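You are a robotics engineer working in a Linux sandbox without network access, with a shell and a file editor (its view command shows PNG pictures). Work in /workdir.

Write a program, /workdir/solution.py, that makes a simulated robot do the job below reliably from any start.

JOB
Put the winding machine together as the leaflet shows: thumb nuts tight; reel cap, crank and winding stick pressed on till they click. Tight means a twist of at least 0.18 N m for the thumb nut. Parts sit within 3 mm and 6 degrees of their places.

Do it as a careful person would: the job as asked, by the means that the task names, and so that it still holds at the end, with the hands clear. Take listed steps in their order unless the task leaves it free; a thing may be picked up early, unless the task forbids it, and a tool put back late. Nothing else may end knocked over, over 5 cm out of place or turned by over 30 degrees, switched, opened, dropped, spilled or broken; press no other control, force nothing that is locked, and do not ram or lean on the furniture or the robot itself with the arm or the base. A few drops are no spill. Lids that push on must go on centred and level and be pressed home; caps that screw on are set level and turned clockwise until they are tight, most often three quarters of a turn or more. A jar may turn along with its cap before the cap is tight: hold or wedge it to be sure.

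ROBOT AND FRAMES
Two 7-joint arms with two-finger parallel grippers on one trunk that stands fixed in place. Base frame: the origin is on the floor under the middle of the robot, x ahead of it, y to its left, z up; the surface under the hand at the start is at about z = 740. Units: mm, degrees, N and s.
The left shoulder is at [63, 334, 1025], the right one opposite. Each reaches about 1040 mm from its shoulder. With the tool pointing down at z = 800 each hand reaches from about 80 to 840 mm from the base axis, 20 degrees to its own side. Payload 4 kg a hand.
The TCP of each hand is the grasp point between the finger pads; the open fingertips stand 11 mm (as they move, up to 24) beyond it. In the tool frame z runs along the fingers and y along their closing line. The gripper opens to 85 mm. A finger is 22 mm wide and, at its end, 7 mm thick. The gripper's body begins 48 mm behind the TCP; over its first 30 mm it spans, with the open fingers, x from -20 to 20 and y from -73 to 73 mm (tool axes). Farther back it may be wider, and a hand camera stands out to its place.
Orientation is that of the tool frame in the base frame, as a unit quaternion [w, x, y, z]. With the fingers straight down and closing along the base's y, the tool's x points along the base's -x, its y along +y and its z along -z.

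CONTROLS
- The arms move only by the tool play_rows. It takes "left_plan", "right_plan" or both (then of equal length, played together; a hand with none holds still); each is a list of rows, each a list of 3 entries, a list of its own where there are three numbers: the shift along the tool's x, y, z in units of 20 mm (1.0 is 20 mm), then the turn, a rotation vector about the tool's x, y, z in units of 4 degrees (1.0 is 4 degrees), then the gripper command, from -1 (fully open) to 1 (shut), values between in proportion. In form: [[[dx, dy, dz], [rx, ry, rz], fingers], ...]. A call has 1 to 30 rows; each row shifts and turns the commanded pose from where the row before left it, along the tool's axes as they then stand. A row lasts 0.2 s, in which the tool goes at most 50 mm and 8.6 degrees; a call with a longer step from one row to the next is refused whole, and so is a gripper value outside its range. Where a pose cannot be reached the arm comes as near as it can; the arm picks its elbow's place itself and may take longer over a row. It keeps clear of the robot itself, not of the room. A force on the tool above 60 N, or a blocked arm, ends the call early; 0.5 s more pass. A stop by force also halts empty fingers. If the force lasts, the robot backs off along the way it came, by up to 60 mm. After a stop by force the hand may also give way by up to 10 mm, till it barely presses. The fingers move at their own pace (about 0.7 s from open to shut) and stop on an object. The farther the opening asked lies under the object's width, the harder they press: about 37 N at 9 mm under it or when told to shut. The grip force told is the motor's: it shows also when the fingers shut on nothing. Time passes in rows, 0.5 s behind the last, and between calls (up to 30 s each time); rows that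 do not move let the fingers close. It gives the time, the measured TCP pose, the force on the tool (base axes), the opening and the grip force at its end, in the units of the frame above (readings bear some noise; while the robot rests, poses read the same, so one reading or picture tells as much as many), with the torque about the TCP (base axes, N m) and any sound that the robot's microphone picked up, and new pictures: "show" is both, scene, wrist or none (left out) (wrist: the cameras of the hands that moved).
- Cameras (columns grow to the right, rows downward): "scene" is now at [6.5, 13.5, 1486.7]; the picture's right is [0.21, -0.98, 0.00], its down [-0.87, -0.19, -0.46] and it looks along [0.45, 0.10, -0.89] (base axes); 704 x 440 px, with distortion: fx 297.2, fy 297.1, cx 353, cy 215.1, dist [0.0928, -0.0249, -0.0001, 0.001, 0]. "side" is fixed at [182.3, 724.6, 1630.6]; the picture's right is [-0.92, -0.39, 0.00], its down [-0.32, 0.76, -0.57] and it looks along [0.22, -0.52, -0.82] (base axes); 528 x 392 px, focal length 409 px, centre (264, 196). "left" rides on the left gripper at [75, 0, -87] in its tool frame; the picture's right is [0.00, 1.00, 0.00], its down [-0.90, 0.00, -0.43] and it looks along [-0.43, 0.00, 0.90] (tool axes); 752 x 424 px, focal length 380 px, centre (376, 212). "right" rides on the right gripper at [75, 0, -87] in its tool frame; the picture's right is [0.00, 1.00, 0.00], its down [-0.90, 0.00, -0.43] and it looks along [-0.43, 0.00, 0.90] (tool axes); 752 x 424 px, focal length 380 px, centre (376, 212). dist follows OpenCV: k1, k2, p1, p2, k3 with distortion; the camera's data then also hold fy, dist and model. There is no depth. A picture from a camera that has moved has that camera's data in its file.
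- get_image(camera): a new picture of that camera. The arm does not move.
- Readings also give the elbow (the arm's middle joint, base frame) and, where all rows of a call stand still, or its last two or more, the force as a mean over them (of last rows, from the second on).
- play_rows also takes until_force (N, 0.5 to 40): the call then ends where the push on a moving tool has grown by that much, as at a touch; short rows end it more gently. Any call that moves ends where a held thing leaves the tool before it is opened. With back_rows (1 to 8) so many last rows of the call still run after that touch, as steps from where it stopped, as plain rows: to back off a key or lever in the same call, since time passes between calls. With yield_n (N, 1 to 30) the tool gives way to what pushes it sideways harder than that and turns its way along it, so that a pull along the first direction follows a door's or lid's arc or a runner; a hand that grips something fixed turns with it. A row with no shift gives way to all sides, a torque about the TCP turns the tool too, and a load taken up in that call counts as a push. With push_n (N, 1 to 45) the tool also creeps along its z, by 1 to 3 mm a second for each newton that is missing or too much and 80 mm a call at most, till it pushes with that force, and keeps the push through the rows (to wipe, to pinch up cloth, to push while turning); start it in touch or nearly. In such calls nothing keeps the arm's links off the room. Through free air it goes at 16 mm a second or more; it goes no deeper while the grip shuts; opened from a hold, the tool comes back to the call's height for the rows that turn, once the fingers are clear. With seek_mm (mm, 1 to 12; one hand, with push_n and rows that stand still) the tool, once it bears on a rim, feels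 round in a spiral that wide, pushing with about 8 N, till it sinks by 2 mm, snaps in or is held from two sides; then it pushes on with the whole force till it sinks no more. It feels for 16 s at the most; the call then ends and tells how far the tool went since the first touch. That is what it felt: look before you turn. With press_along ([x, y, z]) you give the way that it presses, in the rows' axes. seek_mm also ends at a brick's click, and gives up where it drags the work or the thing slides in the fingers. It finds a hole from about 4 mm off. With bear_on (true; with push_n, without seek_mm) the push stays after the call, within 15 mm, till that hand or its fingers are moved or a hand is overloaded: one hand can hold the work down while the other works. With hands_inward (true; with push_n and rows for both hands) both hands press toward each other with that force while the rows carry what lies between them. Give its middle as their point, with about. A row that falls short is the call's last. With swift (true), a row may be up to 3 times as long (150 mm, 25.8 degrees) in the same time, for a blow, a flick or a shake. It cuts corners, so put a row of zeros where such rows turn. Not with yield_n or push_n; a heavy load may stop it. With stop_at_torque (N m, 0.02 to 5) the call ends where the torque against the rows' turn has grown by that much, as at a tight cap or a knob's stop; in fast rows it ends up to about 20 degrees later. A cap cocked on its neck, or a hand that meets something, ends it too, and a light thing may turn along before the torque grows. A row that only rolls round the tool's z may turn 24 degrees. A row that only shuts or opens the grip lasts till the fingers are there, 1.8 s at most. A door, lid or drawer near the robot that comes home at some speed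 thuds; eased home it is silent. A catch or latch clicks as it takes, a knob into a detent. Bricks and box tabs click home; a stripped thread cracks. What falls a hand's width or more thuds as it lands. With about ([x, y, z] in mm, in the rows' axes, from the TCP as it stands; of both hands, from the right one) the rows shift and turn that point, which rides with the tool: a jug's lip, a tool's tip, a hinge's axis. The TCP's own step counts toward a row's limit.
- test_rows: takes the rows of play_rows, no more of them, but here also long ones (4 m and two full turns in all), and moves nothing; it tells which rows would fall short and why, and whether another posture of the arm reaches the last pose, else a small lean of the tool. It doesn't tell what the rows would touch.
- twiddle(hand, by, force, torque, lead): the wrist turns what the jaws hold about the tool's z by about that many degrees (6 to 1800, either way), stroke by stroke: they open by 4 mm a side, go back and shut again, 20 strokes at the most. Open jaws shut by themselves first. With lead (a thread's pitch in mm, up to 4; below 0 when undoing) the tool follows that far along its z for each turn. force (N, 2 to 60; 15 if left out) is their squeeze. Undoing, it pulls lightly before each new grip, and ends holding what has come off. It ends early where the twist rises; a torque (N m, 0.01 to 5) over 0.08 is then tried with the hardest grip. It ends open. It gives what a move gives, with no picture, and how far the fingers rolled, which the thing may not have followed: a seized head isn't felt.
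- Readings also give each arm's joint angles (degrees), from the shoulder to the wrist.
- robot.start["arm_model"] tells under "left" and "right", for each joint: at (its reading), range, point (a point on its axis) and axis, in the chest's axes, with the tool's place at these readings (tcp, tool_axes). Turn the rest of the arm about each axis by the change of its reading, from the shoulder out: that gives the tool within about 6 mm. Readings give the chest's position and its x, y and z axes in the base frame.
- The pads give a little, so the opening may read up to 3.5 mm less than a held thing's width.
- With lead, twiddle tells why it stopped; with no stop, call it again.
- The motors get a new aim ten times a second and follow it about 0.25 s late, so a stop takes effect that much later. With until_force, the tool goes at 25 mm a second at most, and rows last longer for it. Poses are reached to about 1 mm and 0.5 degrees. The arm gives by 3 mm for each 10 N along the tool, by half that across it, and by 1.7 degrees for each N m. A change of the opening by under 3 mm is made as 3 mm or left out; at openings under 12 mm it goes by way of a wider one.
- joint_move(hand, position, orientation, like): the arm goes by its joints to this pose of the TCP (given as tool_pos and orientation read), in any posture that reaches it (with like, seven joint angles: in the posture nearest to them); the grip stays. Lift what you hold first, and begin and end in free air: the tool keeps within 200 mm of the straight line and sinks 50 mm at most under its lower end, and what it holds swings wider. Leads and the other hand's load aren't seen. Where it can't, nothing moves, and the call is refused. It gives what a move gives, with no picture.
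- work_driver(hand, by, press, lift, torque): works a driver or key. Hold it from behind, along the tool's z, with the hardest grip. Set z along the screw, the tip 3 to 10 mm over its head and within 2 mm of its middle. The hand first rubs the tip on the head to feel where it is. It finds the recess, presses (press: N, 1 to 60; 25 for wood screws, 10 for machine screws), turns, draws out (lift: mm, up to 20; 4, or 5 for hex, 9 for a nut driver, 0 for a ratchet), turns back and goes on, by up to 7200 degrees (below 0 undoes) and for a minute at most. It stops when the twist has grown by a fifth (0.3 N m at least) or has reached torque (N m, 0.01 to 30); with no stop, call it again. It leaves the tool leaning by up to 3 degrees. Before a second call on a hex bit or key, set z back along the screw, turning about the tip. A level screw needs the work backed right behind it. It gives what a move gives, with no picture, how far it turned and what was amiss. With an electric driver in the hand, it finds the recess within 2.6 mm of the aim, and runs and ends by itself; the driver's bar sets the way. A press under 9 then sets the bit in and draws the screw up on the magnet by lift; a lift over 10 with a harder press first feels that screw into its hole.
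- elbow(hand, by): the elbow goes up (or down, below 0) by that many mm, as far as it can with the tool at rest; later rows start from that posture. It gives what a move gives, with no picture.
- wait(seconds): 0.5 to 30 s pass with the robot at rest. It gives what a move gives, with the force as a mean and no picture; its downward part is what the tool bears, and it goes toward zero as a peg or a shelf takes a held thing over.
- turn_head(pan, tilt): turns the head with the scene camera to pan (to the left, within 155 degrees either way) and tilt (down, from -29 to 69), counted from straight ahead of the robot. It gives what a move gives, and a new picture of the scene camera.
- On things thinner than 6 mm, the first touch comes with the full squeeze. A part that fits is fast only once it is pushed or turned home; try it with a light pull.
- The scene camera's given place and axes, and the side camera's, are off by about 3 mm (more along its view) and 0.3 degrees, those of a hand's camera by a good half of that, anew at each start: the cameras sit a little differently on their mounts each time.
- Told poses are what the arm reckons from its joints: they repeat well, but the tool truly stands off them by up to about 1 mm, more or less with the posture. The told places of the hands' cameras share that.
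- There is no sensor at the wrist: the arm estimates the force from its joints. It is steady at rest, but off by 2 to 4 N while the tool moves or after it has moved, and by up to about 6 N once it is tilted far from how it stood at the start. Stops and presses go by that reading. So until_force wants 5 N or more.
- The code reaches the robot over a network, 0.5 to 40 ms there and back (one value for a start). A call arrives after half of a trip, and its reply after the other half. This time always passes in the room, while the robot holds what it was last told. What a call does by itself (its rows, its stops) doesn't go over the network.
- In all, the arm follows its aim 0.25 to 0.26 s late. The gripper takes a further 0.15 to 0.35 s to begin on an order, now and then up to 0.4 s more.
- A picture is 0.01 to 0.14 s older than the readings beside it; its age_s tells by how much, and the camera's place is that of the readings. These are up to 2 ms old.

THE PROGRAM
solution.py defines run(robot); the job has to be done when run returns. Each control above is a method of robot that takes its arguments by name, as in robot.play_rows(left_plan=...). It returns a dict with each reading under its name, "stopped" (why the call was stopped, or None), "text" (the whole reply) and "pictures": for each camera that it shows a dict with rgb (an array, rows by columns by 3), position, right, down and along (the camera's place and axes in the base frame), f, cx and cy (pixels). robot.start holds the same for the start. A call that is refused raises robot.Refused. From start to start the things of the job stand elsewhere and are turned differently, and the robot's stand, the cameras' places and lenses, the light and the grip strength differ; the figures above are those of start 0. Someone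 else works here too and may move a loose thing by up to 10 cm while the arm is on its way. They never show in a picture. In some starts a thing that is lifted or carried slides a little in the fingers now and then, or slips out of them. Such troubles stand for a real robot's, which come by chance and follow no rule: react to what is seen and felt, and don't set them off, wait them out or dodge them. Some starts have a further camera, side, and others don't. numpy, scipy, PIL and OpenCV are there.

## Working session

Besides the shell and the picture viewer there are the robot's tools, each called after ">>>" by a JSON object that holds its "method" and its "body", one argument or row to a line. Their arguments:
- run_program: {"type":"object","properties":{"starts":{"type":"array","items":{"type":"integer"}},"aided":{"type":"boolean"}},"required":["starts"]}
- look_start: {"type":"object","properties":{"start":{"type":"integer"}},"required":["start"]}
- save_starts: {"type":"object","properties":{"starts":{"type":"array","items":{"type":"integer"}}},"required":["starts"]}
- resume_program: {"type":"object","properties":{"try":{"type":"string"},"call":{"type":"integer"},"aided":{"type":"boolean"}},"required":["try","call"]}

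Start 0 reads:
t: 0.0
left_tool_pos: [485.9, 396.3, 1109.8]
left_orientation: [0.0, 0.0, 1.0, 0.0]
left_ft_force: [0.0, 0.0, 0.0]
left_torque: [0.0, 0.0, 0.0]
left_grip_width: 85.2
left_finger_force: 0.1
left_joint angles: [34.8, 25.5, 71.1, 77.2, -24.1, 93.6, -147.2]
left_elbow: [219.1, 231.0, 1402.2]
right_tool_pos: [374.7, -22.2, 1129.6]
right_orientation: [-0.001, -0.001, 1.0, 0.0]
right_ft_force: [0.0, 0.0, 0.0]
right_torque: [0.0, 0.0, 0.0]
right_grip_width: 85.2
right_finger_force: 0.1
right_joint angles: [45.0, 17.5, 1.3, 70.2, -0.4, 92.4, 136.2]
right_elbow: [153.0, -244.1, 1426.2]
chest position: [0.1, -0.1, 1024.7]
chest axes: [[1.0, 0.0, 0.0], [0.0, 1.0, 0.0], [0.0, 0.0, 1.0]]
head pan, tilt: [12.1, 62.3]
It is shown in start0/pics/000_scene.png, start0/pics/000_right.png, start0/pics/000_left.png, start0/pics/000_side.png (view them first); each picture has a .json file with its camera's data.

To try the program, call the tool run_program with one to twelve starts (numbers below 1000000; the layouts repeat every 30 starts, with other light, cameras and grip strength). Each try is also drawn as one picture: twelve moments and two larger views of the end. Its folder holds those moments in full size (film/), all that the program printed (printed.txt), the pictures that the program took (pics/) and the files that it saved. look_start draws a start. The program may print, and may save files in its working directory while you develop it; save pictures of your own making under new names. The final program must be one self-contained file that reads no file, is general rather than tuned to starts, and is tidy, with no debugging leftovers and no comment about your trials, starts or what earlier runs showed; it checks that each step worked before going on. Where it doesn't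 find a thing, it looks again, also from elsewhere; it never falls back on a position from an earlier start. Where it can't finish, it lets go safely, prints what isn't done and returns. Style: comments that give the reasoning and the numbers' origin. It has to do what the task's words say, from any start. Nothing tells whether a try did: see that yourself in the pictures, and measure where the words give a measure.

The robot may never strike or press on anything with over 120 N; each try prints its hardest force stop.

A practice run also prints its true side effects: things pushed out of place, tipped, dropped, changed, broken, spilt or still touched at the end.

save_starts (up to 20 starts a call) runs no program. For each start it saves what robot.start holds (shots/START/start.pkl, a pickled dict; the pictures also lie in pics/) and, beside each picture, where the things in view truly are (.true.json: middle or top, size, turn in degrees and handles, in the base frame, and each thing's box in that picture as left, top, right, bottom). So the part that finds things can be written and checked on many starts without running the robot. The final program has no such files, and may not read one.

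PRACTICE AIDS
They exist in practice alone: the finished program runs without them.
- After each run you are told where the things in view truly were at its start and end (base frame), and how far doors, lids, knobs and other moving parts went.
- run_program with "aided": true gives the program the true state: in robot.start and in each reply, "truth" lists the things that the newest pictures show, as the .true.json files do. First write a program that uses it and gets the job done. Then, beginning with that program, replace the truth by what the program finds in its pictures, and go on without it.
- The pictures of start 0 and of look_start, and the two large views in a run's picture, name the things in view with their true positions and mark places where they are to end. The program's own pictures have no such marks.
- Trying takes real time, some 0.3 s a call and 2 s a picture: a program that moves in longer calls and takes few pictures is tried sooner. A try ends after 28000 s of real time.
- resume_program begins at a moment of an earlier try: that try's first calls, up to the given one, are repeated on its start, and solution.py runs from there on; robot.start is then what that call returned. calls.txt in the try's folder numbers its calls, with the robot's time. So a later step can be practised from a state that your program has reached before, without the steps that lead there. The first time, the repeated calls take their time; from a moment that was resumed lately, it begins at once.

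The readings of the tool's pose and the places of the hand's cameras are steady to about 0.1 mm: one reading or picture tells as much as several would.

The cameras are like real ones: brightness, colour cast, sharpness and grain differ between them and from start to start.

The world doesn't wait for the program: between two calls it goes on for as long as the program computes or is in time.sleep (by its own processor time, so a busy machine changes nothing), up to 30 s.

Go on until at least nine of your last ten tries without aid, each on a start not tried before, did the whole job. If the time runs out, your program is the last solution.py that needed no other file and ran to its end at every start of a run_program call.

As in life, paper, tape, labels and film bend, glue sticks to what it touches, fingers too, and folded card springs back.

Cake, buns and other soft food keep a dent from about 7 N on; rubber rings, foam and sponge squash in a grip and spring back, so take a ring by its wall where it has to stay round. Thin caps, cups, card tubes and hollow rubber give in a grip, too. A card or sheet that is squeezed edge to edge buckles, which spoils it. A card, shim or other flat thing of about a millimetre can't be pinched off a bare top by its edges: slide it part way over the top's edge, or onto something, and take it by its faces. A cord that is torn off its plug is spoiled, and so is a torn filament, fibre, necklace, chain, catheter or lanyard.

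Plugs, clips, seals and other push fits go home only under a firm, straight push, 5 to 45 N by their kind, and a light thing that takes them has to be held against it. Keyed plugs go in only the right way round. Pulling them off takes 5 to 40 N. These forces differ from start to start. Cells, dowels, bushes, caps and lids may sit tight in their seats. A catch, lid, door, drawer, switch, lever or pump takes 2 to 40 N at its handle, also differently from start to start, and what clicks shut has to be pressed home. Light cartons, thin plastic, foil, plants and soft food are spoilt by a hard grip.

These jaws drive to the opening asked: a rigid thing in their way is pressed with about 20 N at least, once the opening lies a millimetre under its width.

```bash
cd /workdir; ls -laR . | head -50; cat start0/pics/*.json; nproc; free -g; python3 -c "import cv2, scipy, numpy; print(cv2.__version__, scipy.__version__, numpy.__version__)"
```

```text
.:
total 16
drwxr-xr-x  4 agent agent 4096 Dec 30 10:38 .
drwxr-xr-x 22 root  root  4096 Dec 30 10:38 ..
drwxr-xr-x  2 agent agent 4096 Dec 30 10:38 pics
drwxr-xr-x  3 agent agent 4096 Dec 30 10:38 start0

./pics:
total 8
drwxr-xr-x 2 agent agent 4096 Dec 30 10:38 .
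drwxr-xr-x 4 agent agent 4096 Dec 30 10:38 ..

./start0:
total 12
drwxr-xr-x 3 agent agent 4096 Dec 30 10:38 .
drwxr-xr-x 4 agent agent 4096 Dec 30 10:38 ..
drwxr-xr-x 2 agent agent 4096 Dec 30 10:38 pics

./start0/pics:
total 1608
drwxr-xr-x 2 agent agent   4096 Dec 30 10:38 .
drwxr-xr-x 3 agent agent   4096 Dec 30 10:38 ..
-rw-r--r-- 1 agent agent    193 Jan  1  1970 000_left.json
-rw-r--r-- 1 agent agent 452619 Jan  1  1970 000_left.png
-rw-r--r-- 1 agent agent    193 Jan  1  1970 000_right.json
-rw-r--r-- 1 agent agent 386528 Jan  1  1970 000_right.png
-rw-r--r-- 1 agent agent    271 Jan  1  1970 000_scene.json
-rw-r--r-- 1 agent agent 433669 Jan  1  1970 000_scene.png
-rw-r--r-- 1 agent agent    197 Jan  1  1970 000_side.json
-rw-r--r-- 1 agent agent 341929 Jan  1  1970 000_side.png
{"position": [410.9, 396.6, 1196.2], "right": [0.0008, 1.0, 0.0006], "down": [0.9027, -0.0009, 0.4304], "along": [0.4304, 0.0002, -0.9027], "f": 380.0, "cx": 376.0, "cy": 212.0, "age_s": 0.037}{"position": [300.3, -22.0, 1216.1], "right": [-0.0006, 1.0, 0.0001], "down": [0.9037, 0.0005, 0.4283], "along": [0.4283, 0.0004, -0.9037], "f": 380.0, "cx": 376.0, "cy": 212.0, "age_s": 0.043}{"position": [6.5, 13.5, 1486.7], "right": [0.2102, -0.9777, 0.0], "down": [-0.8657, -0.1861, -0.4647], "along": [0.4543, 0.0977, -0.8855], "f": 297.2, "cx": 353.0, "cy": 215.1, "fy": 297.1, "dist": [0.0928, -0.0249, -0.0001, 0.001, 0], "model": "radial", "age_s": 0.024}{"position": [182.3, 724.6, 1630.6], "right": [-0.9209, -0.3898, 0.0], "down": [-0.3212, 0.7588, -0.5667], "along": [0.2209, -0.5218, -0.8239], "f": 409.0, "cx": 264.0, "cy": 196.0, "age_s": 0.041}2
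               total        used        free      shared  buff/cache   available
Mem:               3           0           3           0           0           3
Swap:              0           0           0
4.12.0 1.16.1 2.3.5
```

View /workdir/start0/pics/000_scene.png

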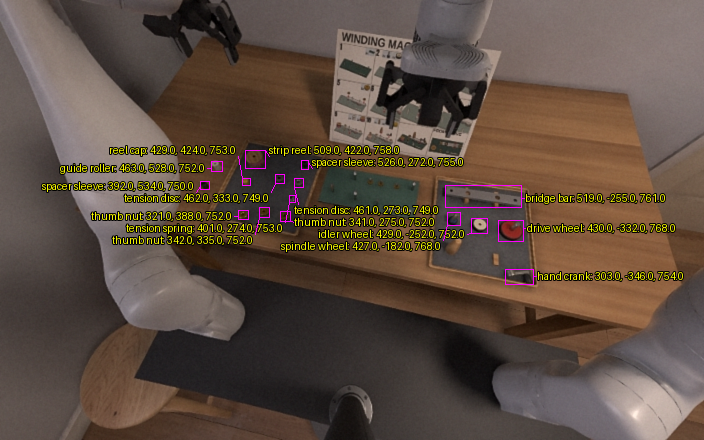

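View /workdir/start0/pics/000_right.png

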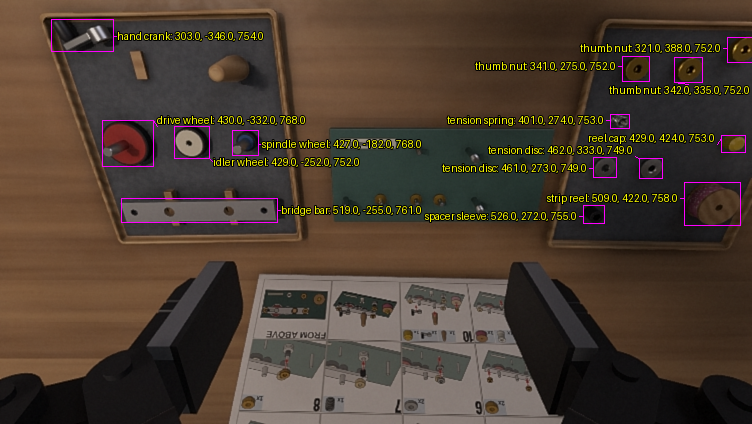

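View /workdir/start0/pics/000_left.png

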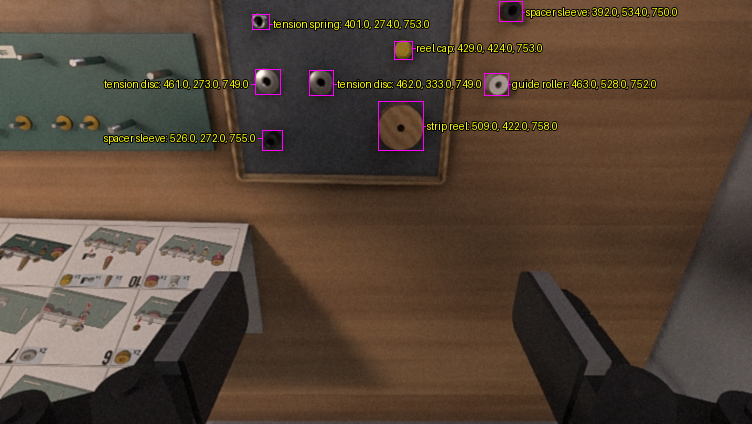

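View /workdir/start0/pics/000_side.png

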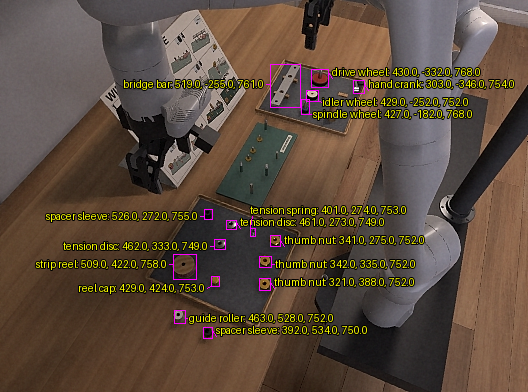

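>>> {"method": "save_starts", "body": {
  "starts": [0,1,2,3,4,5,6,7,8,9,10,11,12,13,14,15,16,17,18,19]
}}

```text
shots/0: start.pkl, pics/000_scene.true.json, pics/000_right.true.json, pics/000_left.true.json, pics/000_side.true.json
shots/1: start.pkl, pics/000_scene.true.json, pics/000_right.true.json, pics/000_left.true.json, pics/000_side.true.json
shots/2: start.pkl, pics/000_scene.true.json, pics/000_right.true.json, pics/000_left.true.json, pics/000_side.true.json
shots/3: start.pkl, pics/000_scene.true.json, pics/000_right.true.json, pics/000_left.true.json, pics/000_side.true.json
shots/4: start.pkl, pics/000_scene.true.json, pics/000_right.true.json, pics/000_left.true.json, pics/000_side.true.json
shots/5: start.pkl, pics/000_scene.true.json, pics/000_right.true.json, pics/000_left.true.json, pics/000_side.true.json
shots/6: start.pkl, pics/000_scene.true.json, pics/000_right.true.json, pics/000_left.true.json, pics/000_side.true.json
shots/7: start.pkl, pics/000_scene.true.json, pics/000_right.true.json, pics/000_left.true.json, pics/000_side.true.json
shots/8: start.pkl, pics/000_scene.true.json, pics/000_right.true.json, pics/000_left.true.json, pics/000_side.true.json
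shots/9: start.pkl, pics/000_scene.true.json, pics/000_right.true.json, pics/000_left.true.json, pics/000_side.true.json
shots/10: start.pkl, pics/000_scene.true.json, pics/000_right.true.json, pics/000_left.true.json, pics/000_side.true.json
shots/11: start.pkl, pics/000_scene.true.json, pics/000_right.true.json, pics/000_left.true.json, pics/000_side.true.json
shots/12: start.pkl, pics/000_scene.true.json, pics/000_right.true.json, pics/000_left.true.json, pics/000_side.true.json
shots/13: start.pkl, pics/000_scene.true.json, pics/000_right.true.json, pics/000_left.true.json, pics/000_side.true.json
shots/14: start.pkl, pics/000_scene.true.json, pics/000_right.true.json, pics/000_left.true.json, pics/000_side.true.json
shots/15: start.pkl, pics/000_scene.true.json, pics/000_right.true.json, pics/000_left.true.json, pics/000_side.true.json
shots/16: start.pkl, pics/000_scene.true.json, pics/000_right.true.json, pics/000_left.true.json, pics/000_side.true.json
shots/17: start.pkl, pics/000_scene.true.json, pics/000_right.true.json, pics/000_left.true.json, pics/000_side.true.json
shots/18: start.pkl, pics/000_scene.true.json, pics/000_right.true.json, pics/000_left.true.json, pics/000_side.true.json
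shots/19: start.pkl, pics/000_scene.true.json, pics/000_right.true.json, pics/000_left.true.json, pics/000_side.true.json
```

```bash
cd /workdir; ls -R shots | head -40; cat shots/0/pics/*scene.true.json
```

```text
shots:
0
1
10
11
12
13
14
15
16
17
18
19
2
3
4
5
6
7
8
9

shots/0:
pics
start.pkl

shots/0/pics:
000_left.json
000_left.png
000_left.true.json
000_right.json
000_right.png
000_right.true.json
000_scene.json
000_scene.png
000_scene.true.json
000_side.json
000_side.png
000_side.true.json

{"time_s": 0.0, "things": [{"name": "drive wheel", "centre": [430.0, -332.0, 768.0], "size": [56.0, 56.0, 47.0], "yaw": -89.0, "tilt": 0, "foot_top_z": [745.0, 792.0], "box": [498, 220, 523, 241]}, {"name": "idler wheel", "centre": [429.0, -252.0, 752.0], "size": [38.0, 38.0, 14.0], "yaw": -89.0, "tilt": 0, "foot_top_z": [745.0, 759.0], "box": [471, 218, 487, 233]}, {"name": "spindle wheel", "centre": [427.0, -182.0, 768.0], "size": [24.0, 24.0, 47.0], "yaw": -89.0, "tilt": 0, "foot_top_z": [745.0, 792.0], "box": [447, 212, 460, 225]}, {"name": "spacer sleeve", "centre": [392.0, 534.0, 750.0], "size": [18.0, 18.0, 20.0], "yaw": 127.0, "tilt": 0, "foot_top_z": [740.0, 760.0], "box": [200, 181, 209, 189]}, {"name": "spacer sleeve", "centre": [526.0, 272.0, 755.0], "size": [18.0, 18.0, 20.0], "yaw": -91.0, "tilt": 0, "foot_top_z": [745.0, 765.0], "box": [301, 160, 308, 169]}, {"name": "bridge bar", "centre": [519.0, -255.0, 761.0], "size": [200.0, 28.0, 8.0], "yaw": -89.0, "tilt": 0, "foot_top_z": [757.0, 765.0], "box": [445, 185, 521, 207]}, {"name": "tension disc", "centre": [462.0, 333.0, 749.0], "size": [26.0, 26.0, 8.0], "yaw": -91.0, "tilt": 0, "foot_top_z": [745.0, 753.0], "box": [275, 174, 284, 183]}, {"name": "tension disc", "centre": [461.0, 273.0, 749.0], "size": [26.0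, 26.0, 8.0], "yaw": -91.0, "tilt": 0, "foot_top_z": [745.0, 753.0], "box": [294, 178, 303, 187]}, {"name": "tension spring", "centre": [401.0, 274.0, 753.0], "size": [13.0, 13.0, 16.0], "yaw": -91.0, "tilt": 0, "foot_top_z": [745.0, 761.0], "box": [289, 195, 295, 202]}, {"name": "strip reel", "centre": [509.0, 422.0, 758.0], "size": [50.0, 50.0, 26.0], "yaw": -91.0, "tilt": 0, "foot_top_z": [745.0, 771.0], "box": [245, 150, 265, 168]}, {"name": "guide roller", "centre": [463.0, 528.0, 752.0], "size": [20.0, 20.0, 24.0], "yaw": 5.0, "tilt": 0, "foot_top_z": [740.0, 764.0], "box": [211, 161, 222, 171]}, {"name": "thumb nut", "centre": [321.0, 388.0, 752.0], "size": [26.0, 26.0, 14.0], "yaw": 74.0, "tilt": 0, "foot_top_z": [745.0, 759.0], "box": [238, 210, 248, 219]}, {"name": "thumb nut", "centre": [342.0, 335.0, 752.0], "size": [26.0, 26.0, 14.0], "yaw": -91.0, "tilt": 0, "foot_top_z": [745.0, 759.0], "box": [259, 207, 269, 217]}, {"name": "thumb nut", "centre": [341.0, 275.0, 752.0], "size": [26.0, 26.0, 14.0], "yaw": -91.0, "tilt": 0, "foot_top_z": [745.0, 759.0], "box": [280, 211, 290, 221]}, {"name": "reel cap", "centre": [429.0, 424.0, 753.0], "size": [18.0, 18.0, 16.0], "yaw": -91.0, "tilt": 0, "foot_top_z": [745.0, 761.0], "box": [242, 178, 250, 185]}, {"name": "hand crank", "centre": [303.0, -346.0, 754.0], "size": [54.0, 20.0, 36.0], "yaw": -69.0, "tilt": 90, "foot_top_z": [742.0, 766.0], "box": [505, 269, 533, 284]}]}
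```

>>> {"method": "save_starts", "body": {
  "starts": [20,21,22,23,24,25,26,27,28,29]
}}

```text
shots/20: start.pkl, pics/000_scene.true.json, pics/000_right.true.json, pics/000_left.true.json, pics/000_side.true.json
shots/21: start.pkl, pics/000_scene.true.json, pics/000_right.true.json, pics/000_left.true.json, pics/000_side.true.json
shots/22: start.pkl, pics/000_scene.true.json, pics/000_right.true.json, pics/000_left.true.json, pics/000_side.true.json
shots/23: start.pkl, pics/000_scene.true.json, pics/000_right.true.json, pics/000_left.true.json, pics/000_side.true.json
shots/24: start.pkl, pics/000_scene.true.json, pics/000_right.true.json, pics/000_left.true.json, pics/000_side.true.json
shots/25: start.pkl, pics/000_scene.true.json, pics/000_right.true.json, pics/000_left.true.json, pics/000_side.true.json
shots/26: start.pkl, pics/000_scene.true.json, pics/000_right.true.json, pics/000_left.true.json, pics/000_side.true.json
shots/27: start.pkl, pics/000_scene.true.json, pics/000_right.true.json, pics/000_left.true.json, pics/000_side.true.json
shots/28: start.pkl, pics/000_scene.true.json, pics/000_right.true.json, pics/000_left.true.json, pics/000_side.true.json
shots/29: start.pkl, pics/000_scene.true.json, pics/000_right.true.json, pics/000_left.true.json, pics/000_side.true.json
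```

```bash
cd /workdir; python3 -c "
import pickle
d=pickle.load(open('shots/0/start.pkl','rb'))
for k,v in d.items():
    if k=='pictures':
        for c,p in v.items(): print(c,{a:(b if a!='rgb' else b.shape) for a,b in p.items()})
    else: print(k,':',v)
"
python3 -c "
from PIL import Image
ims=[Image.open(f'shots/{i}/pics/000_scene.png') for i in range(6)]
W=Image.new('RGB',(704*2,440*3))
for i,m in enumerate(ims): W.paste(m,((i%2)*704,(i//2)*440))
W.save('/tmp/m.png')
"
```

```text
stopped : None
text : t: 0.0
left_tool_pos: [485.9, 396.3, 1109.8]
left_orientation: [0.0, 0.0, 1.0, 0.0]
left_ft_force: [0.0, 0.0, 0.0]
left_torque: [0.0, 0.0, 0.0]
left_grip_width: 85.2
left_finger_force: 0.1
left_joint angles: [34.8, 25.5, 71.1, 77.2, -24.1, 93.6, -147.2]
left_elbow: [219.1, 231.0, 1402.2]
right_tool_pos: [374.7, -22.2, 1129.6]
right_orientation: [-0.001, -0.001, 1.0, 0.0]
right_ft_force: [0.0, 0.0, 0.0]
right_torque: [0.0, 0.0, 0.0]
right_grip_width: 85.2
right_finger_force: 0.1
right_joint angles: [45.0, 17.5, 1.3, 70.2, -0.4, 92.4, 136.2]
right_elbow: [153.0, -244.1, 1426.2]
chest position: [0.1, -0.1, 1024.7]
chest axes: [[1.0, 0.0, 0.0], [0.0, 1.0, 0.0], [0.0, 0.0, 1.0]]
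head pan, tilt: [12.1, 62.3]
t : 0.0
left_tool_pos : [485.9, 396.3, 1109.8]
left_orientation : [0.0, 0.0, 1.0, 0.0]
left_ft_force : [0.0, 0.0, 0.0]
left_torque : [0.0, 0.0, 0.0]
left_grip_width : 85.2
left_finger_force : 0.1
left_joint angles : [34.8, 25.5, 71.1, 77.2, -24.1, 93.6, -147.2]
left_elbow : [219.1, 231.0, 1402.2]
right_tool_pos : [374.7, -22.2, 1129.6]
right_orientation : [-0.001, -0.001, 1.0, 0.0]
right_ft_force : [0.0, 0.0, 0.0]
right_torque : [0.0, 0.0, 0.0]
right_grip_width : 85.2
right_finger_force : 0.1
right_joint angles : [45.0, 17.5, 1.3, 70.2, -0.4, 92.4, 136.2]
right_elbow : [153.0, -244.1, 1426.2]
chest position : [0.1, -0.1, 1024.7]
chest axes : [[1.0, 0.0, 0.0], [0.0, 1.0, 0.0], [0.0, 0.0, 1.0]]
head pan, tilt : [12.1, 62.3]
scene {'position': array([   6.5,   13.5, 1486.7]), 'right': array([ 0.2102, -0.9777,  0.    ]), 'down': array([-0.8657, -0.1861, -0.4647]), 'along': array([ 0.4543,  0.0977, -0.8855]), 'f': 297.2, 'cx': 353.0, 'cy': 215.1, 'fy': 297.1, 'dist': array([ 0.0928, -0.0249, -0.0001,  0.001 ,  0.    ]), 'model': 'radial', 'age_s': 0.024, 'rgb': (440, 704, 3)}
right {'position': array([ 300.3,  -22. , 1216.1]), 'right': array([-6.e-04,  1.e+00,  1.e-04]), 'down': array([9.037e-01, 5.000e-04, 4.283e-01]), 'along': array([ 4.283e-01,  4.000e-04, -9.037e-01]), 'f': 380.0, 'cx': 376.0, 'cy': 212.0, 'age_s': 0.043, 'rgb': (424, 752, 3)}
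left {'position': array([ 410.9,  396.6, 1196.2]), 'right': array([8.e-04, 1.e+00, 6.e-04]), 'down': array([ 9.027e-01, -9.000e-04,  4.304e-01]), 'along': array([ 4.304e-01,  2.000e-04, -9.027e-01]), 'f': 380.0, 'cx': 376.0, 'cy': 212.0, 'age_s': 0.037, 'rgb': (424, 752, 3)}
side {'position': array([ 182.3,  724.6, 1630.6]), 'right': array([-0.9209, -0.3898,  0.    ]), 'down': array([-0.3212,  0.7588, -0.5667]), 'along': array([ 0.2209, -0.5218, -0.8239]), 'f': 409.0, 'cx': 264.0, 'cy': 196.0, 'age_s': 0.041, 'rgb': (392, 528, 3)}
arm_model : {'left': {'at': [34.83, 25.52, 71.14, 77.24, -24.1, 93.63, -147.18], 'range': [[-175.0, 175.0], [-126.0, 126.0], [-175.0, 175.0], [2.0, 145.0], [-175.0, 175.0], [-117.0, 117.0], [-175.0, 175.0]], 'point': [[60.0, 330.0, -128.4], [63.1, 334.4, 0.0], [141.1, 287.9, 189.9], [218.8, 231.3, 377.1], [396.9, 339.3, 387.8], [485.8, 396.4, 394.5], [485.9, 396.3, 227.0]], 'axis': [[0.0, 0.0, -1.0], [0.5711, 0.8209, 0.0], [0.3536, -0.246, 0.9025], [-0.5164, 0.7531, 0.4077], [0.8387, 0.5408, 0.0635], [-0.5419, 0.8404, 0.0002], [0.0, 0.0002, -1.0]], 'slides': [False, False, False, False, False, False, False], 'tcp': [485.9, 396.3, 85.0], 'tool_axes': [[-1.0, 0.0001, 0.0], [0.0001, 1.0, 0.0002], [0.0, 0.0002, -1.0]]}, 'right': {'at': [45.02, 17.47, 1.27, 70.18, -0.44, 92.44, 136.24], 'range': [[-175.0, 175.0], [-126.0, 126.0], [-175.0, 175.0], [2.0, 145.0], [-175.0, 175.0], [-117.0, 117.0], [-175.0, 175.0]], 'point': [[60.0, -330.0, -128.4], [63.8, -333.8, 0.0], [112.9, -293.6, 200.7], [153.2, -244.4, 401.3], [299.0, -95.5, 409.8], [375.2, -22.1, 414.2], [374.8, -22.0, 246.7]], 'axis': [[0.0, 0.0, 1.0], [-0.7074, 0.7068, 0.0], [-0.2122, -0.2123, -0.9539], [-0.6923, 0.7216, -0.0066], [-0.7208, -0.6919, -0.0411], [-0.6925, 0.7214, 0.001], [0.0018,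 0.0003, 1.0]], 'slides': [False, False, False, False, False, False, False], 'tcp': [374.6, -22.1, 104.7], 'tool_axes': [[-1.0, -0.0013, 0.0018], [-0.0013, 1.0, -0.0003], [-0.0018, -0.0003, -1.0]]}}
```

View /tmp/m.png

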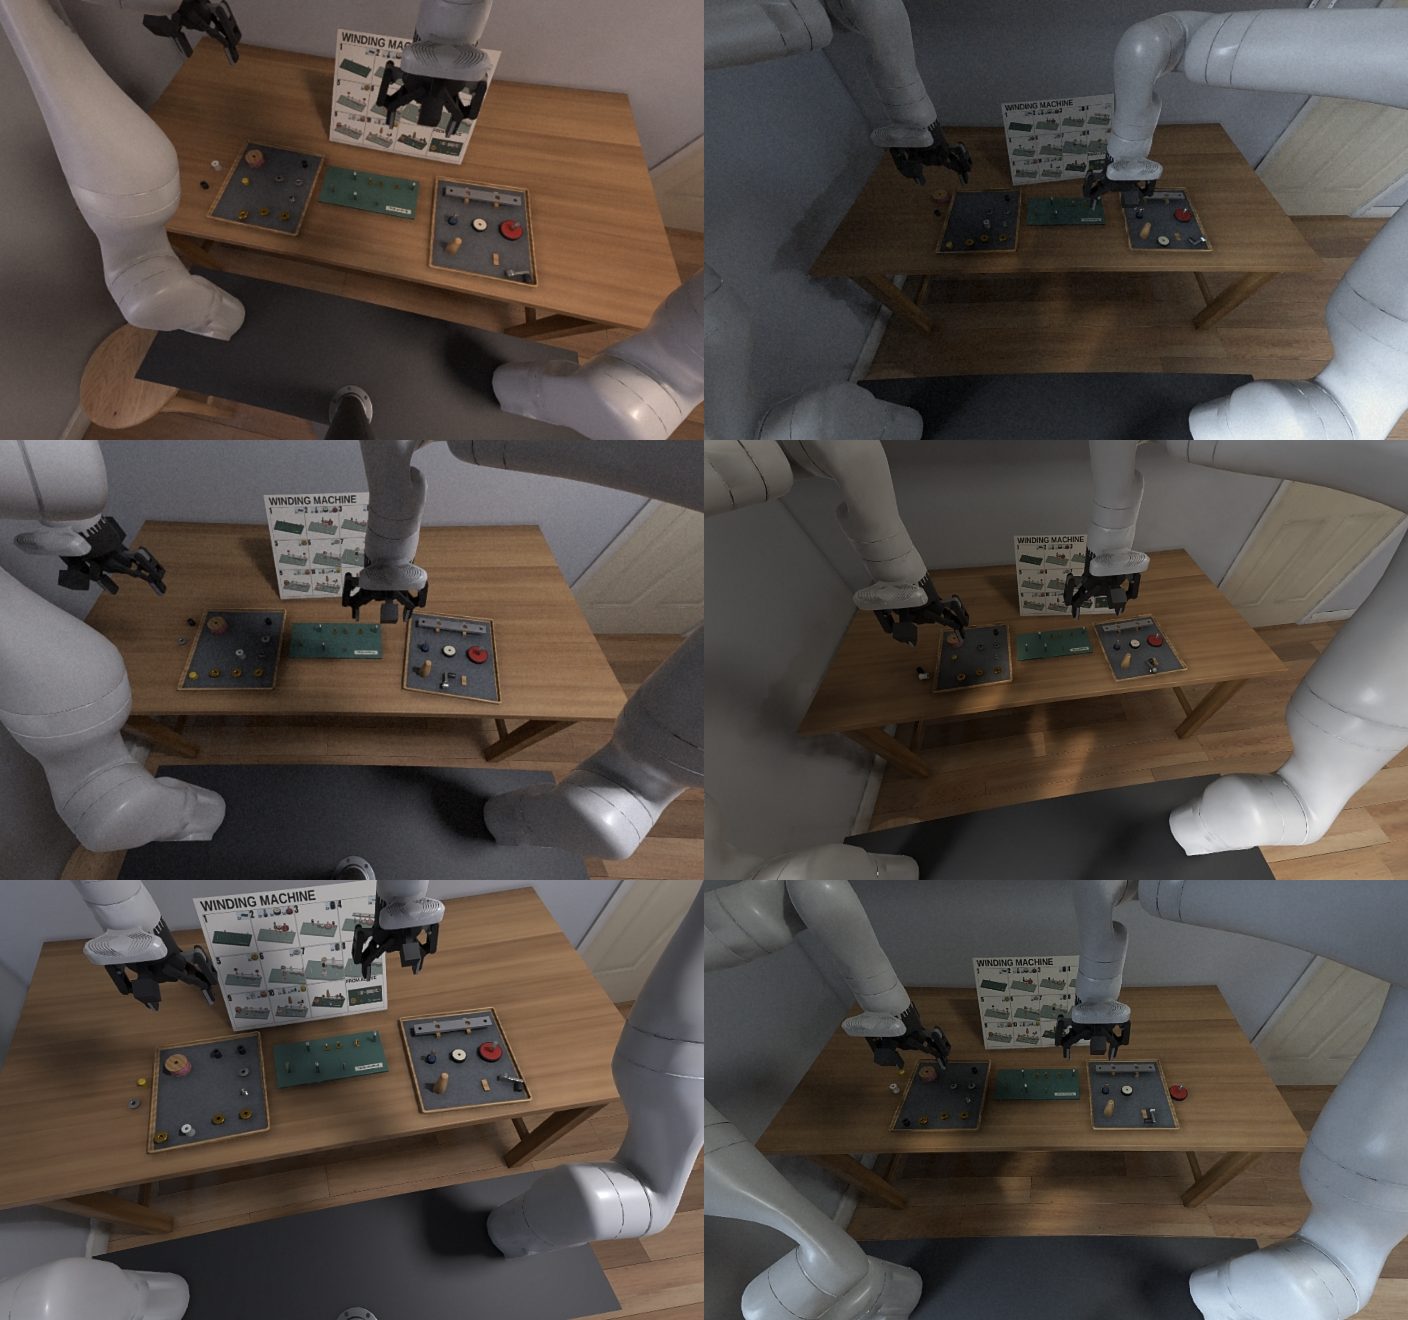

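```bash
cd /workdir
python3 -c "
import json,glob,pickle
for s in range(30):
    T={}
    for f in glob.glob(f'shots/{s}/pics/*.true.json'):
        for t in json.load(open(f))['things']:
            T[(t['name'],tuple(t['centre']))]=t
    d=pickle.load(open(f'shots/{s}/start.pkl','rb'))
    print('---',s,list(d['pictures']),d['left_tool_pos'],d['right_tool_pos'],d['head pan, tilt'],d['chest position'],d['pictures']['left']['f'],d['pictures']['left']['rgb'].shape)
    if s<3:
      for k in sorted(T): t=T[k]; print('  ',t['name'],t['centre'],t['size'],t['yaw'],t['tilt'],t['foot_top_z'],[x for x in t if x not in ('name','centre','size','yaw','tilt','foot_top_z','box')])
    else:
      print(len(T),'  ',[(t['name'],t['centre'],t['yaw'],t['tilt'],t['foot_top_z']) for t in T.values() if t['tilt']!=0 or t['name'] in ('bridge bar',) or 'stick' in t['name']])
"
```

```text
--- 0 ['scene', 'right', 'left', 'side'] [485.9, 396.3, 1109.8] [374.7, -22.2, 1129.6] [12.1, 62.3] [0.1, -0.1, 1024.7] 380.0 (424, 752, 3)
   bridge bar [519.0, -255.0, 761.0] [200.0, 28.0, 8.0] -89.0 0 [757.0, 765.0] []
   drive wheel [430.0, -332.0, 768.0] [56.0, 56.0, 47.0] -89.0 0 [745.0, 792.0] []
   guide roller [463.0, 528.0, 752.0] [20.0, 20.0, 24.0] 5.0 0 [740.0, 764.0] []
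   hand crank [303.0, -346.0, 754.0] [54.0, 20.0, 36.0] -69.0 90 [742.0, 766.0] []
   idler wheel [429.0, -252.0, 752.0] [38.0, 38.0, 14.0] -89.0 0 [745.0, 759.0] []
   reel cap [429.0, 424.0, 753.0] [18.0, 18.0, 16.0] -91.0 0 [745.0, 761.0] []
   spacer sleeve [392.0, 534.0, 750.0] [18.0, 18.0, 20.0] 127.0 0 [740.0, 760.0] []
   spacer sleeve [526.0, 272.0, 755.0] [18.0, 18.0, 20.0] -91.0 0 [745.0, 765.0] []
   spindle wheel [427.0, -182.0, 768.0] [24.0, 24.0, 47.0] -89.0 0 [745.0, 792.0] []
   strip reel [509.0, 422.0, 758.0] [50.0, 50.0, 26.0] -91.0 0 [745.0, 771.0] []
   tension disc [461.0, 273.0, 749.0] [26.0, 26.0, 8.0] -91.0 0 [745.0, 753.0] []
   tension disc [462.0, 333.0, 749.0] [26.0, 26.0, 8.0] -91.0 0 [745.0, 753.0] []
   tension spring [401.0, 274.0, 753.0] [13.0, 13.0, 16.0] -91.0 0 [745.0, 761.0] []
   thumb nut [321.0, 388.0, 752.0] [26.0, 26.0, 14.0] 74.0 0 [745.0, 759.0] []
   thumb nut [341.0, 275.0, 752.0] [26.0, 26.0, 14.0] -91.0 0 [745.0, 759.0] []
   thumb nut [342.0, 335.0, 752.0] [26.0, 26.0, 14.0] -91.0 0 [745.0, 759.0] []
--- 1 ['scene', 'right', 'left', 'side'] [482.5, 249.9, 1080.4] [438.5, -136.0, 1043.7] [-0.6, 49.8] [-0.0, -0.2, 1024.7] 380.0 (424, 752, 3)
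   bridge bar [735.0, -381.0, 761.0] [200.0, 28.0, 8.0] -91.0 0 [757.0, 765.0] []
   drive wheel [643.0, -454.0, 768.0] [56.0, 56.0, 47.0] -91.0 0 [745.0, 792.0] []
   guide roller [611.0, 236.0, 757.0] [20.0, 20.0, 24.0] -89.0 0 [745.0, 769.0] []
   hand crank [542.0, -470.0, 754.0] [54.0, 20.0, 36.0] 121.0 90 [742.0, 766.0] []
   idler wheel [535.0, -359.0, 752.0] [38.0, 38.0, 14.0] 75.0 0 [745.0, 759.0] []
   reel cap [527.0, 345.0, 753.0] [18.0, 18.0, 16.0] -97.0 0 [745.0, 761.0] []
   spacer sleeve [669.0, 422.0, 750.0] [18.0, 18.0, 20.0] 155.0 0 [740.0, 760.0] []
   spacer sleeve [737.0, 179.0, 755.0] [18.0, 18.0, 20.0] -89.0 0 [745.0, 765.0] []
   spindle wheel [647.0, -304.0, 768.0] [24.0, 24.0, 47.0] -91.0 0 [745.0, 792.0] []
   strip reel [748.0, 429.0, 753.0] [50.0, 50.0, 26.0] -7.0 0 [740.0, 766.0] []
   tension disc [671.0, 237.0, 749.0] [26.0, 26.0, 8.0] -89.0 0 [745.0, 753.0] []
   tension disc [672.0, 177.0, 749.0] [26.0, 26.0, 8.0] -89.0 0 [745.0, 753.0] []
   tension spring [612.0, 176.0, 753.0] [13.0, 13.0, 16.0] -89.0 0 [745.0, 761.0] []
   thumb nut [535.0, 281.0, 752.0] [26.0, 26.0, 14.0] -160.0 0 [745.0, 759.0] []
   thumb nut [551.0, 234.0, 752.0] [26.0, 26.0, 14.0] -89.0 0 [745.0, 759.0] []
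   thumb nut [552.0, 174.0, 752.0] [26.0, 26.0, 14.0] -89.0 0 [745.0, 759.0] []
--- 2 ['scene', 'right', 'left', 'side'] [441.9, 444.2, 1040.6] [373.1, -47.4, 1057.0] [0.8, 58.2] [-0.0, 0.1, 1024.8] 380.0 (424, 752, 3)
   bridge bar [575.0, -297.0, 761.0] [200.0, 28.0, 8.0] -99.0 0 [757.0, 765.0] []
   drive wheel [475.0, -357.0, 768.0] [56.0, 56.0, 47.0] -99.0 0 [745.0, 792.0] []
   guide roller [464.0, 336.0, 757.0] [20.0, 20.0, 24.0] -89.0 0 [745.0, 769.0] []
   hand crank [388.0, -262.0, 754.0] [54.0, 20.0, 36.0] -9.0 90 [742.0, 766.0] []
   idler wheel [487.0, -278.0, 752.0] [38.0, 38.0, 14.0] -99.0 0 [745.0, 759.0] []
   reel cap [396.0, 452.0, 753.0] [18.0, 18.0, 16.0] -117.0 0 [745.0, 761.0] []
   spacer sleeve [584.0, 514.0, 750.0] [18.0, 18.0, 20.0] -91.0 0 [740.0, 760.0] []
   spacer sleeve [590.0, 277.0, 755.0] [18.0, 18.0, 20.0] -89.0 0 [745.0, 765.0] []
   spindle wheel [498.0, -209.0, 768.0] [24.0, 24.0, 47.0] -99.0 0 [745.0, 792.0] []
   strip reel [568.0, 427.0, 758.0] [50.0, 50.0, 26.0] -89.0 0 [745.0, 771.0] []
   tension disc [517.0, 523.0, 744.0] [26.0, 26.0, 8.0] -55.0 0 [740.0, 748.0] []
   tension disc [525.0, 276.0, 749.0] [26.0, 26.0, 8.0] -89.0 0 [745.0, 753.0] []
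   tension spring [465.0, 276.0, 753.0] [13.0, 13.0, 16.0] -89.0 0 [745.0, 761.0] []
   thumb nut [403.0, 395.0, 752.0] [26.0, 26.0, 14.0] -89.0 0 [745.0, 759.0] []
   thumb nut [404.0, 335.0, 752.0] [26.0, 26.0, 14.0] -89.0 0 [745.0, 759.0] []
   thumb nut [405.0, 275.0, 752.0] [26.0, 26.0, 14.0] -89.0 0 [745.0, 759.0] []
--- 3 ['scene', 'right', 'left', 'side'] [421.7, 183.5, 1096.3] [432.6, -157.0, 1115.3] [-8.2, 51.3] [0.0, -0.2, 1024.8] 380.0 (424, 752, 3)
16    [('bridge bar', [714.0, -391.0, 761.0], -87.0, 0, [757.0, 765.0]), ('guide roller', [588.0, 366.0, 750.0], -178.0, 90, [736.0, 764.0]), ('hand crank', [517.0, -419.0, 754.0], 18.0, 90, [742.0, 766.0])]
--- 4 ['scene', 'right', 'left', 'side'] [502.6, 206.3, 1021.1] [515.1, -172.8, 1016.8] [-10.1, 61.2] [-0.0, -0.0, 1024.8] 380.0 (424, 752, 3)
16    [('bridge bar', [559.0, -370.0, 761.0], -93.0, 0, [757.0, 765.0]), ('hand crank', [372.0, -456.0, 754.0], -114.0, 90, [742.0, 766.0])]
--- 5 ['scene', 'right', 'left', 'side'] [456.9, 293.8, 1029.8] [453.6, -74.4, 1060.1] [-0.1, 53.3] [0.0, 0.1, 1024.8] 380.0 (424, 752, 3)
16    [('bridge bar', [682.0, -240.0, 761.0], -90.0, 0, [757.0, 765.0]), ('hand crank', [495.0, -288.0, 754.0], -179.0, 90, [742.0, 766.0])]
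--- 6 ['scene', 'right', 'left', 'side'] [513.5, 360.3, 1032.3] [437.8, -140.8, 1044.3] [3.4, 57.5] [-0.1, -0.0, 1024.8] 380.0 (424, 752, 3)
16    [('bridge bar', [582.0, -290.0, 761.0], -90.0, 0, [757.0, 765.0]), ('hand crank', [401.0, -438.0, 749.0], -175.0, 90, [737.0, 761.0])]
--- 7 ['scene', 'right', 'left', 'side'] [429.6, 450.2, 1058.8] [375.0, -29.4, 1013.8] [7.7, 56.9] [-0.1, 0.0, 1024.9] 380.0 (424, 752, 3)
16    [('bridge bar', [620.0, -233.0, 761.0], -96.0, 0, [757.0, 765.0]), ('hand crank', [426.0, -292.0, 754.0], 117.0, 90, [742.0, 766.0])]
--- 8 ['scene', 'right', 'left', 'side'] [499.8, 452.5, 1066.1] [375.7, -19.9, 1023.2] [17.1, 59.2] [0.0, -0.0, 1024.8] 380.0 (424, 752, 3)
16    [('bridge bar', [582.0, -241.0, 761.0], -103.0, 0, [757.0, 765.0]), ('guide roller', [395.0, 563.0, 750.0], 176.0, 90, [738.0, 762.0]), ('hand crank', [397.0, -203.0, 754.0], -31.0, 90, [742.0, 766.0])]
--- 9 ['scene', 'right', 'left', 'side'] [520.6, 392.3, 1032.1] [452.9, -79.9, 1118.2] [2.0, 55.6] [0.1, 0.1, 1025.0] 380.0 (424, 752, 3)
16    [('bridge bar', [622.0, -256.0, 761.0], -85.0, 0, [757.0, 765.0]), ('hand crank', [452.0, -364.0, 754.0], -101.0, 90, [742.0, 766.0])]
--- 10 ['scene', 'right', 'left', 'side'] [435.4, 325.2, 1075.2] [451.7, -86.8, 1070.2] [-0.7, 56.1] [-0.0, -0.0, 1024.7] 380.0 (424, 752, 3)
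16    [('bridge bar', [632.0, -290.0, 761.0], -90.0, 0, [757.0, 765.0]), ('hand crank', [418.0, -330.0, 754.0], -81.0, 90, [742.0, 766.0])]
--- 11 ['scene', 'right', 'left', 'side'] [409.8, 207.6, 1090.0] [505.4, -201.1, 1028.8] [-12.0, 49.5] [0.0, -0.0, 1024.9] 380.0 (424, 752, 3)
16    [('bridge bar', [724.0, -388.0, 761.0], -92.0, 0, [757.0, 765.0]), ('hand crank', [518.0, -405.0, 754.0], 96.0, 90, [742.0, 766.0])]
--- 12 ['scene', 'right', 'left', 'side'] [433.3, 328.1, 1122.6] [443.2, -121.7, 1079.5] [-4.8, 61.4] [-0.1, 0.0, 1024.8] 380.0 (424, 752, 3)
16    [('bridge bar', [528.0, -365.0, 761.0], -93.0, 0, [757.0, 765.0]), ('hand crank', [328.0, -422.0, 754.0], 43.0, 100, [741.0, 768.0])]
--- 13 ['scene', 'right', 'left', 'side'] [464.8, 573.4, 1085.3] [375.8, -16.6, 993.0] [8.4, 57.2] [0.0, 0.1, 1024.8] 380.0 (424, 752, 3)
16    [('bridge bar', [552.0, -244.0, 761.0], -90.0, 0, [757.0, 765.0])]
--- 14 ['scene', 'right', 'left', 'side'] [494.8, 225.5, 1060.8] [419.7, -188.5, 1101.0] [-12.5, 57.1] [0.1, 0.0, 1024.8] 380.0 (424, 752, 3)
16    [('bridge bar', [623.0, -422.0, 761.0], -97.0, 0, [757.0, 765.0]), ('hand crank', [411.0, -483.0, 754.0], -113.0, 90, [742.0, 766.0])]
--- 15 ['scene', 'right', 'left', 'side'] [493.1, 228.7, 1040.3] [418.3, -191.4, 1081.4] [-4.7, 55.6] [-0.0, -0.1, 1024.7] 380.0 (424, 752, 3)
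16    [('bridge bar', [632.0, -377.0, 761.0], -93.0, 0, [757.0, 765.0]), ('hand crank', [441.0, -447.0, 754.0], 35.0, 90, [742.0, 766.0])]
--- 16 ['scene', 'right', 'left', 'side'] [441.7, 317.4, 1051.4] [452.3, -78.5, 1085.3] [-1.2, 57.8] [0.0, 0.0, 1024.8] 380.0 (424, 752, 3)
16    [('bridge bar', [586.0, -318.0, 761.0], -95.0, 0, [757.0, 765.0])]
--- 17 ['scene', 'right', 'left', 'side'] [465.2, 420.5, 1112.9] [373.8, -41.3, 1121.9] [8.9, 57.2] [0.1, -0.0, 1024.8] 380.0 (424, 752, 3)
16    [('bridge bar', [574.0, -177.0, 761.0], -89.0, 0, [757.0, 765.0]), ('hand crank', [376.0, -248.0, 755.0], 62.0, 102, [740.0, 769.0])]
--- 18 ['scene', 'right', 'left', 'side'] [492.5, 229.6, 1029.0] [491.2, -233.1, 1066.3] [-4.7, 58.7] [-0.1, 0.1, 1024.7] 380.0 (424, 752, 3)
16    [('bridge bar', [732.0, -340.0, 761.0], -90.0, 0, [757.0, 765.0]), ('hand crank', [604.0, -498.0, 749.0], 162.0, 90, [737.0, 761.0])]
--- 19 ['scene', 'right', 'left', 'side'] [466.8, 420.0, 1031.7] [536.3, -88.1, 1010.1] [-1.1, 60.5] [-0.0, 0.2, 1024.8] 380.0 (424, 752, 3)
16    [('bridge bar', [532.0, -290.0, 761.0], -90.0, 0, [757.0, 765.0]), ('hand crank', [328.0, -350.0, 754.0], 120.0, 90, [742.0, 766.0])]
--- 20 ['scene', 'right', 'left', 'side'] [418.9, 467.4, 1079.9] [373.4, -44.0, 1094.5] [4.1, 54.2] [0.1, -0.0, 1024.9] 380.0 (424, 752, 3)
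16    [('bridge bar', [680.0, -222.0, 761.0], -91.0, 0, [757.0, 765.0]), ('hand crank', [489.0, -201.0, 754.0], 165.0, 90, [742.0, 766.0])]
--- 21 ['scene', 'right', 'left', 'side'] [446.9, 308.1, 1101.8] [448.4, -100.9, 1040.0] [8.9, 59.4] [0.0, 0.0, 1024.7] 380.0 (424, 752, 3)
16    [('bridge bar', [571.0, -255.0, 761.0], -84.0, 0, [757.0, 765.0]), ('hand crank', [368.0, -335.0, 754.0], -43.0, 90, [742.0, 766.0])]
--- 22 ['scene', 'right', 'left', 'side'] [500.0, 299.5, 1067.4] [455.2, -67.4, 1040.2] [5.3, 55.1] [-0.1, 0.1, 1024.8] 380.0 (424, 752, 3)
16    [('bridge bar', [633.0, -300.0, 761.0], -87.0, 0, [757.0, 765.0]), ('hand crank', [427.0, -359.0, 754.0], -67.0, 90, [742.0, 766.0])]
--- 23 ['scene', 'right', 'left', 'side'] [529.2, 336.1, 978.5] [522.8, -147.4, 1022.1] [2.0, 51.5] [0.0, -0.1, 1024.8] 380.0 (424, 752, 3)
16    [('bridge bar', [671.0, -286.0, 761.0], -86.0, 0, [757.0, 765.0])]
--- 24 ['scene', 'right', 'left', 'side'] [404.2, 219.0, 1087.7] [438.8, -135.9, 1134.5] [5.0, 55.4] [-0.1, -0.1, 1024.7] 380.0 (424, 752, 3)
16    [('bridge bar', [626.0, -317.0, 761.0], -96.0, 0, [757.0, 765.0])]
--- 25 ['scene', 'right', 'left', 'side'] [438.0, 424.7, 1101.1] [375.6, -20.1, 1133.8] [7.4, 55.8] [-0.0, -0.1, 1024.8] 380.0 (424, 752, 3)
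16    [('bridge bar', [578.0, -252.0, 761.0], -99.0, 0, [757.0, 765.0])]
--- 26 ['scene', 'right', 'left', 'side'] [463.2, 283.7, 1051.5] [370.7, -63.9, 1135.5] [2.0, 54.9] [0.1, -0.0, 1024.7] 380.0 (424, 752, 3)
16    [('bridge bar', [604.0, -318.0, 761.0], -88.0, 0, [757.0, 765.0]), ('hand crank', [425.0, -414.0, 754.0], 1.0, 90, [742.0, 766.0])]
--- 27 ['scene', 'right', 'left', 'side'] [425.3, 339.1, 1130.1] [372.9, -52.6, 1070.2] [12.4, 56.3] [-0.1, 0.1, 1024.8] 380.0 (424, 752, 3)
16    [('bridge bar', [633.0, -240.0, 761.0], -100.0, 0, [757.0, 765.0])]
--- 28 ['scene', 'right', 'left', 'side'] [503.7, 334.7, 1060.9] [528.3, -127.1, 1005.8] [4.1, 58.7] [0.0, -0.0, 1024.8] 380.0 (424, 752, 3)
16    [('bridge bar', [558.0, -316.0, 761.0], -87.0, 0, [757.0, 765.0]), ('hand crank', [390.0, -369.0, 754.0], -111.0, 90, [742.0, 766.0])]
--- 29 ['scene', 'right', 'left', 'side'] [450.6, 304.1, 1082.7] [445.4, -114.8, 1057.9] [-7.5, 59.2] [-0.0, -0.0, 1024.8] 380.0 (424, 752, 3)
16    [('bridge bar', [566.0, -373.0, 761.0], -93.0, 0, [757.0, 765.0]), ('hand crank', [381.0, -444.0, 754.0], 101.0, 90, [742.0, 766.0])]
```

```bash
cd /workdir; python3 -c "
import json,glob,pickle
from collections import Counter
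for s in range(30):
    T={}
    for f in glob.glob(f'shots/{s}/pics/*.true.json'):
        for t in json.load(open(f))['things']:
            T[(t['name'],tuple(t['centre']))]=t
    print(s,[(t['name'],t['centre'],t['yaw'],t['tilt'],t['foot_top_z']) for t in T.values() if (t['name']=='hand crank' and t['tilt']==0) ], 'OUT:',[t['name'] for t in T.values() if t['foot_top_z'][0]<741 ])
"
python3 -c "
from PIL import Image
W=Image.new('RGB',(752*2,424*3))
for i,s in enumerate([4,13,23]):
  for j,c in enumerate(['left','right']):
    W.paste(Image.open(f'shots/{s}/pics/000_{c}.png').rotate(180),(j*752,i*424))
W.save('/tmp/m.png')
"
```

```text
0 [] OUT: ['spacer sleeve', 'guide roller']
1 [] OUT: ['spacer sleeve', 'strip reel']
2 [] OUT: ['spacer sleeve', 'tension disc']
3 [] OUT: ['spacer sleeve', 'guide roller']
4 [] OUT: ['tension disc', 'reel cap']
5 [] OUT: ['drive wheel', 'guide roller', 'reel cap']
6 [] OUT: ['thumb nut', 'reel cap', 'hand crank']
7 [] OUT: ['tension disc', 'thumb nut', 'reel cap']
8 [] OUT: ['tension disc', 'strip reel', 'guide roller']
9 [] OUT: ['spacer sleeve', 'guide roller', 'reel cap']
10 [] OUT: ['idler wheel', 'tension disc', 'strip reel']
11 [] OUT: ['guide roller', 'reel cap']
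12 [] OUT: ['strip reel', 'guide roller', 'thumb nut']
13 [('hand crank', [372.0, -261.0, 763.0], -90.0, 0, [745.0, 781.0])] OUT: ['spacer sleeve', 'guide roller', 'reel cap']
14 [] OUT: ['spacer sleeve', 'strip reel', 'thumb nut']
15 [] OUT: ['spacer sleeve', 'thumb nut', 'reel cap']
16 [('hand crank', [405.0, -320.0, 763.0], -95.0, 0, [745.0, 781.0])] OUT: ['strip reel', 'thumb nut', 'reel cap']
17 [] OUT: ['drive wheel', 'strip reel', 'hand crank']
18 [] OUT: ['strip reel', 'guide roller', 'reel cap', 'hand crank']
19 [] OUT: ['idler wheel', 'tension disc', 'reel cap']
20 [] OUT: ['spacer sleeve', 'guide roller', 'reel cap']
21 [] OUT: ['strip reel', 'thumb nut']
22 [] OUT: ['tension disc', 'strip reel', 'reel cap']
23 [('hand crank', [492.0, -313.0, 763.0], -86.0, 0, [745.0, 781.0])] OUT: ['tension disc', 'thumb nut', 'thumb nut']
24 [('hand crank', [445.0, -315.0, 763.0], -96.0, 0, [745.0, 781.0])] OUT: ['guide roller']
25 [('hand crank', [398.0, -241.0, 763.0], -99.0, 0, [745.0, 781.0])] OUT: ['strip reel', 'thumb nut', 'thumb nut']
26 [] OUT: ['spacer sleeve', 'thumb nut']
27 [('hand crank', [453.0, -224.0, 763.0], -100.0, 0, [745.0, 781.0])] OUT: ['guide roller', 'thumb nut', 'reel cap']
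28 [] OUT: ['tension disc', 'guide roller', 'reel cap']
29 [] OUT: ['tension disc', 'strip reel', 'reel cap']
```

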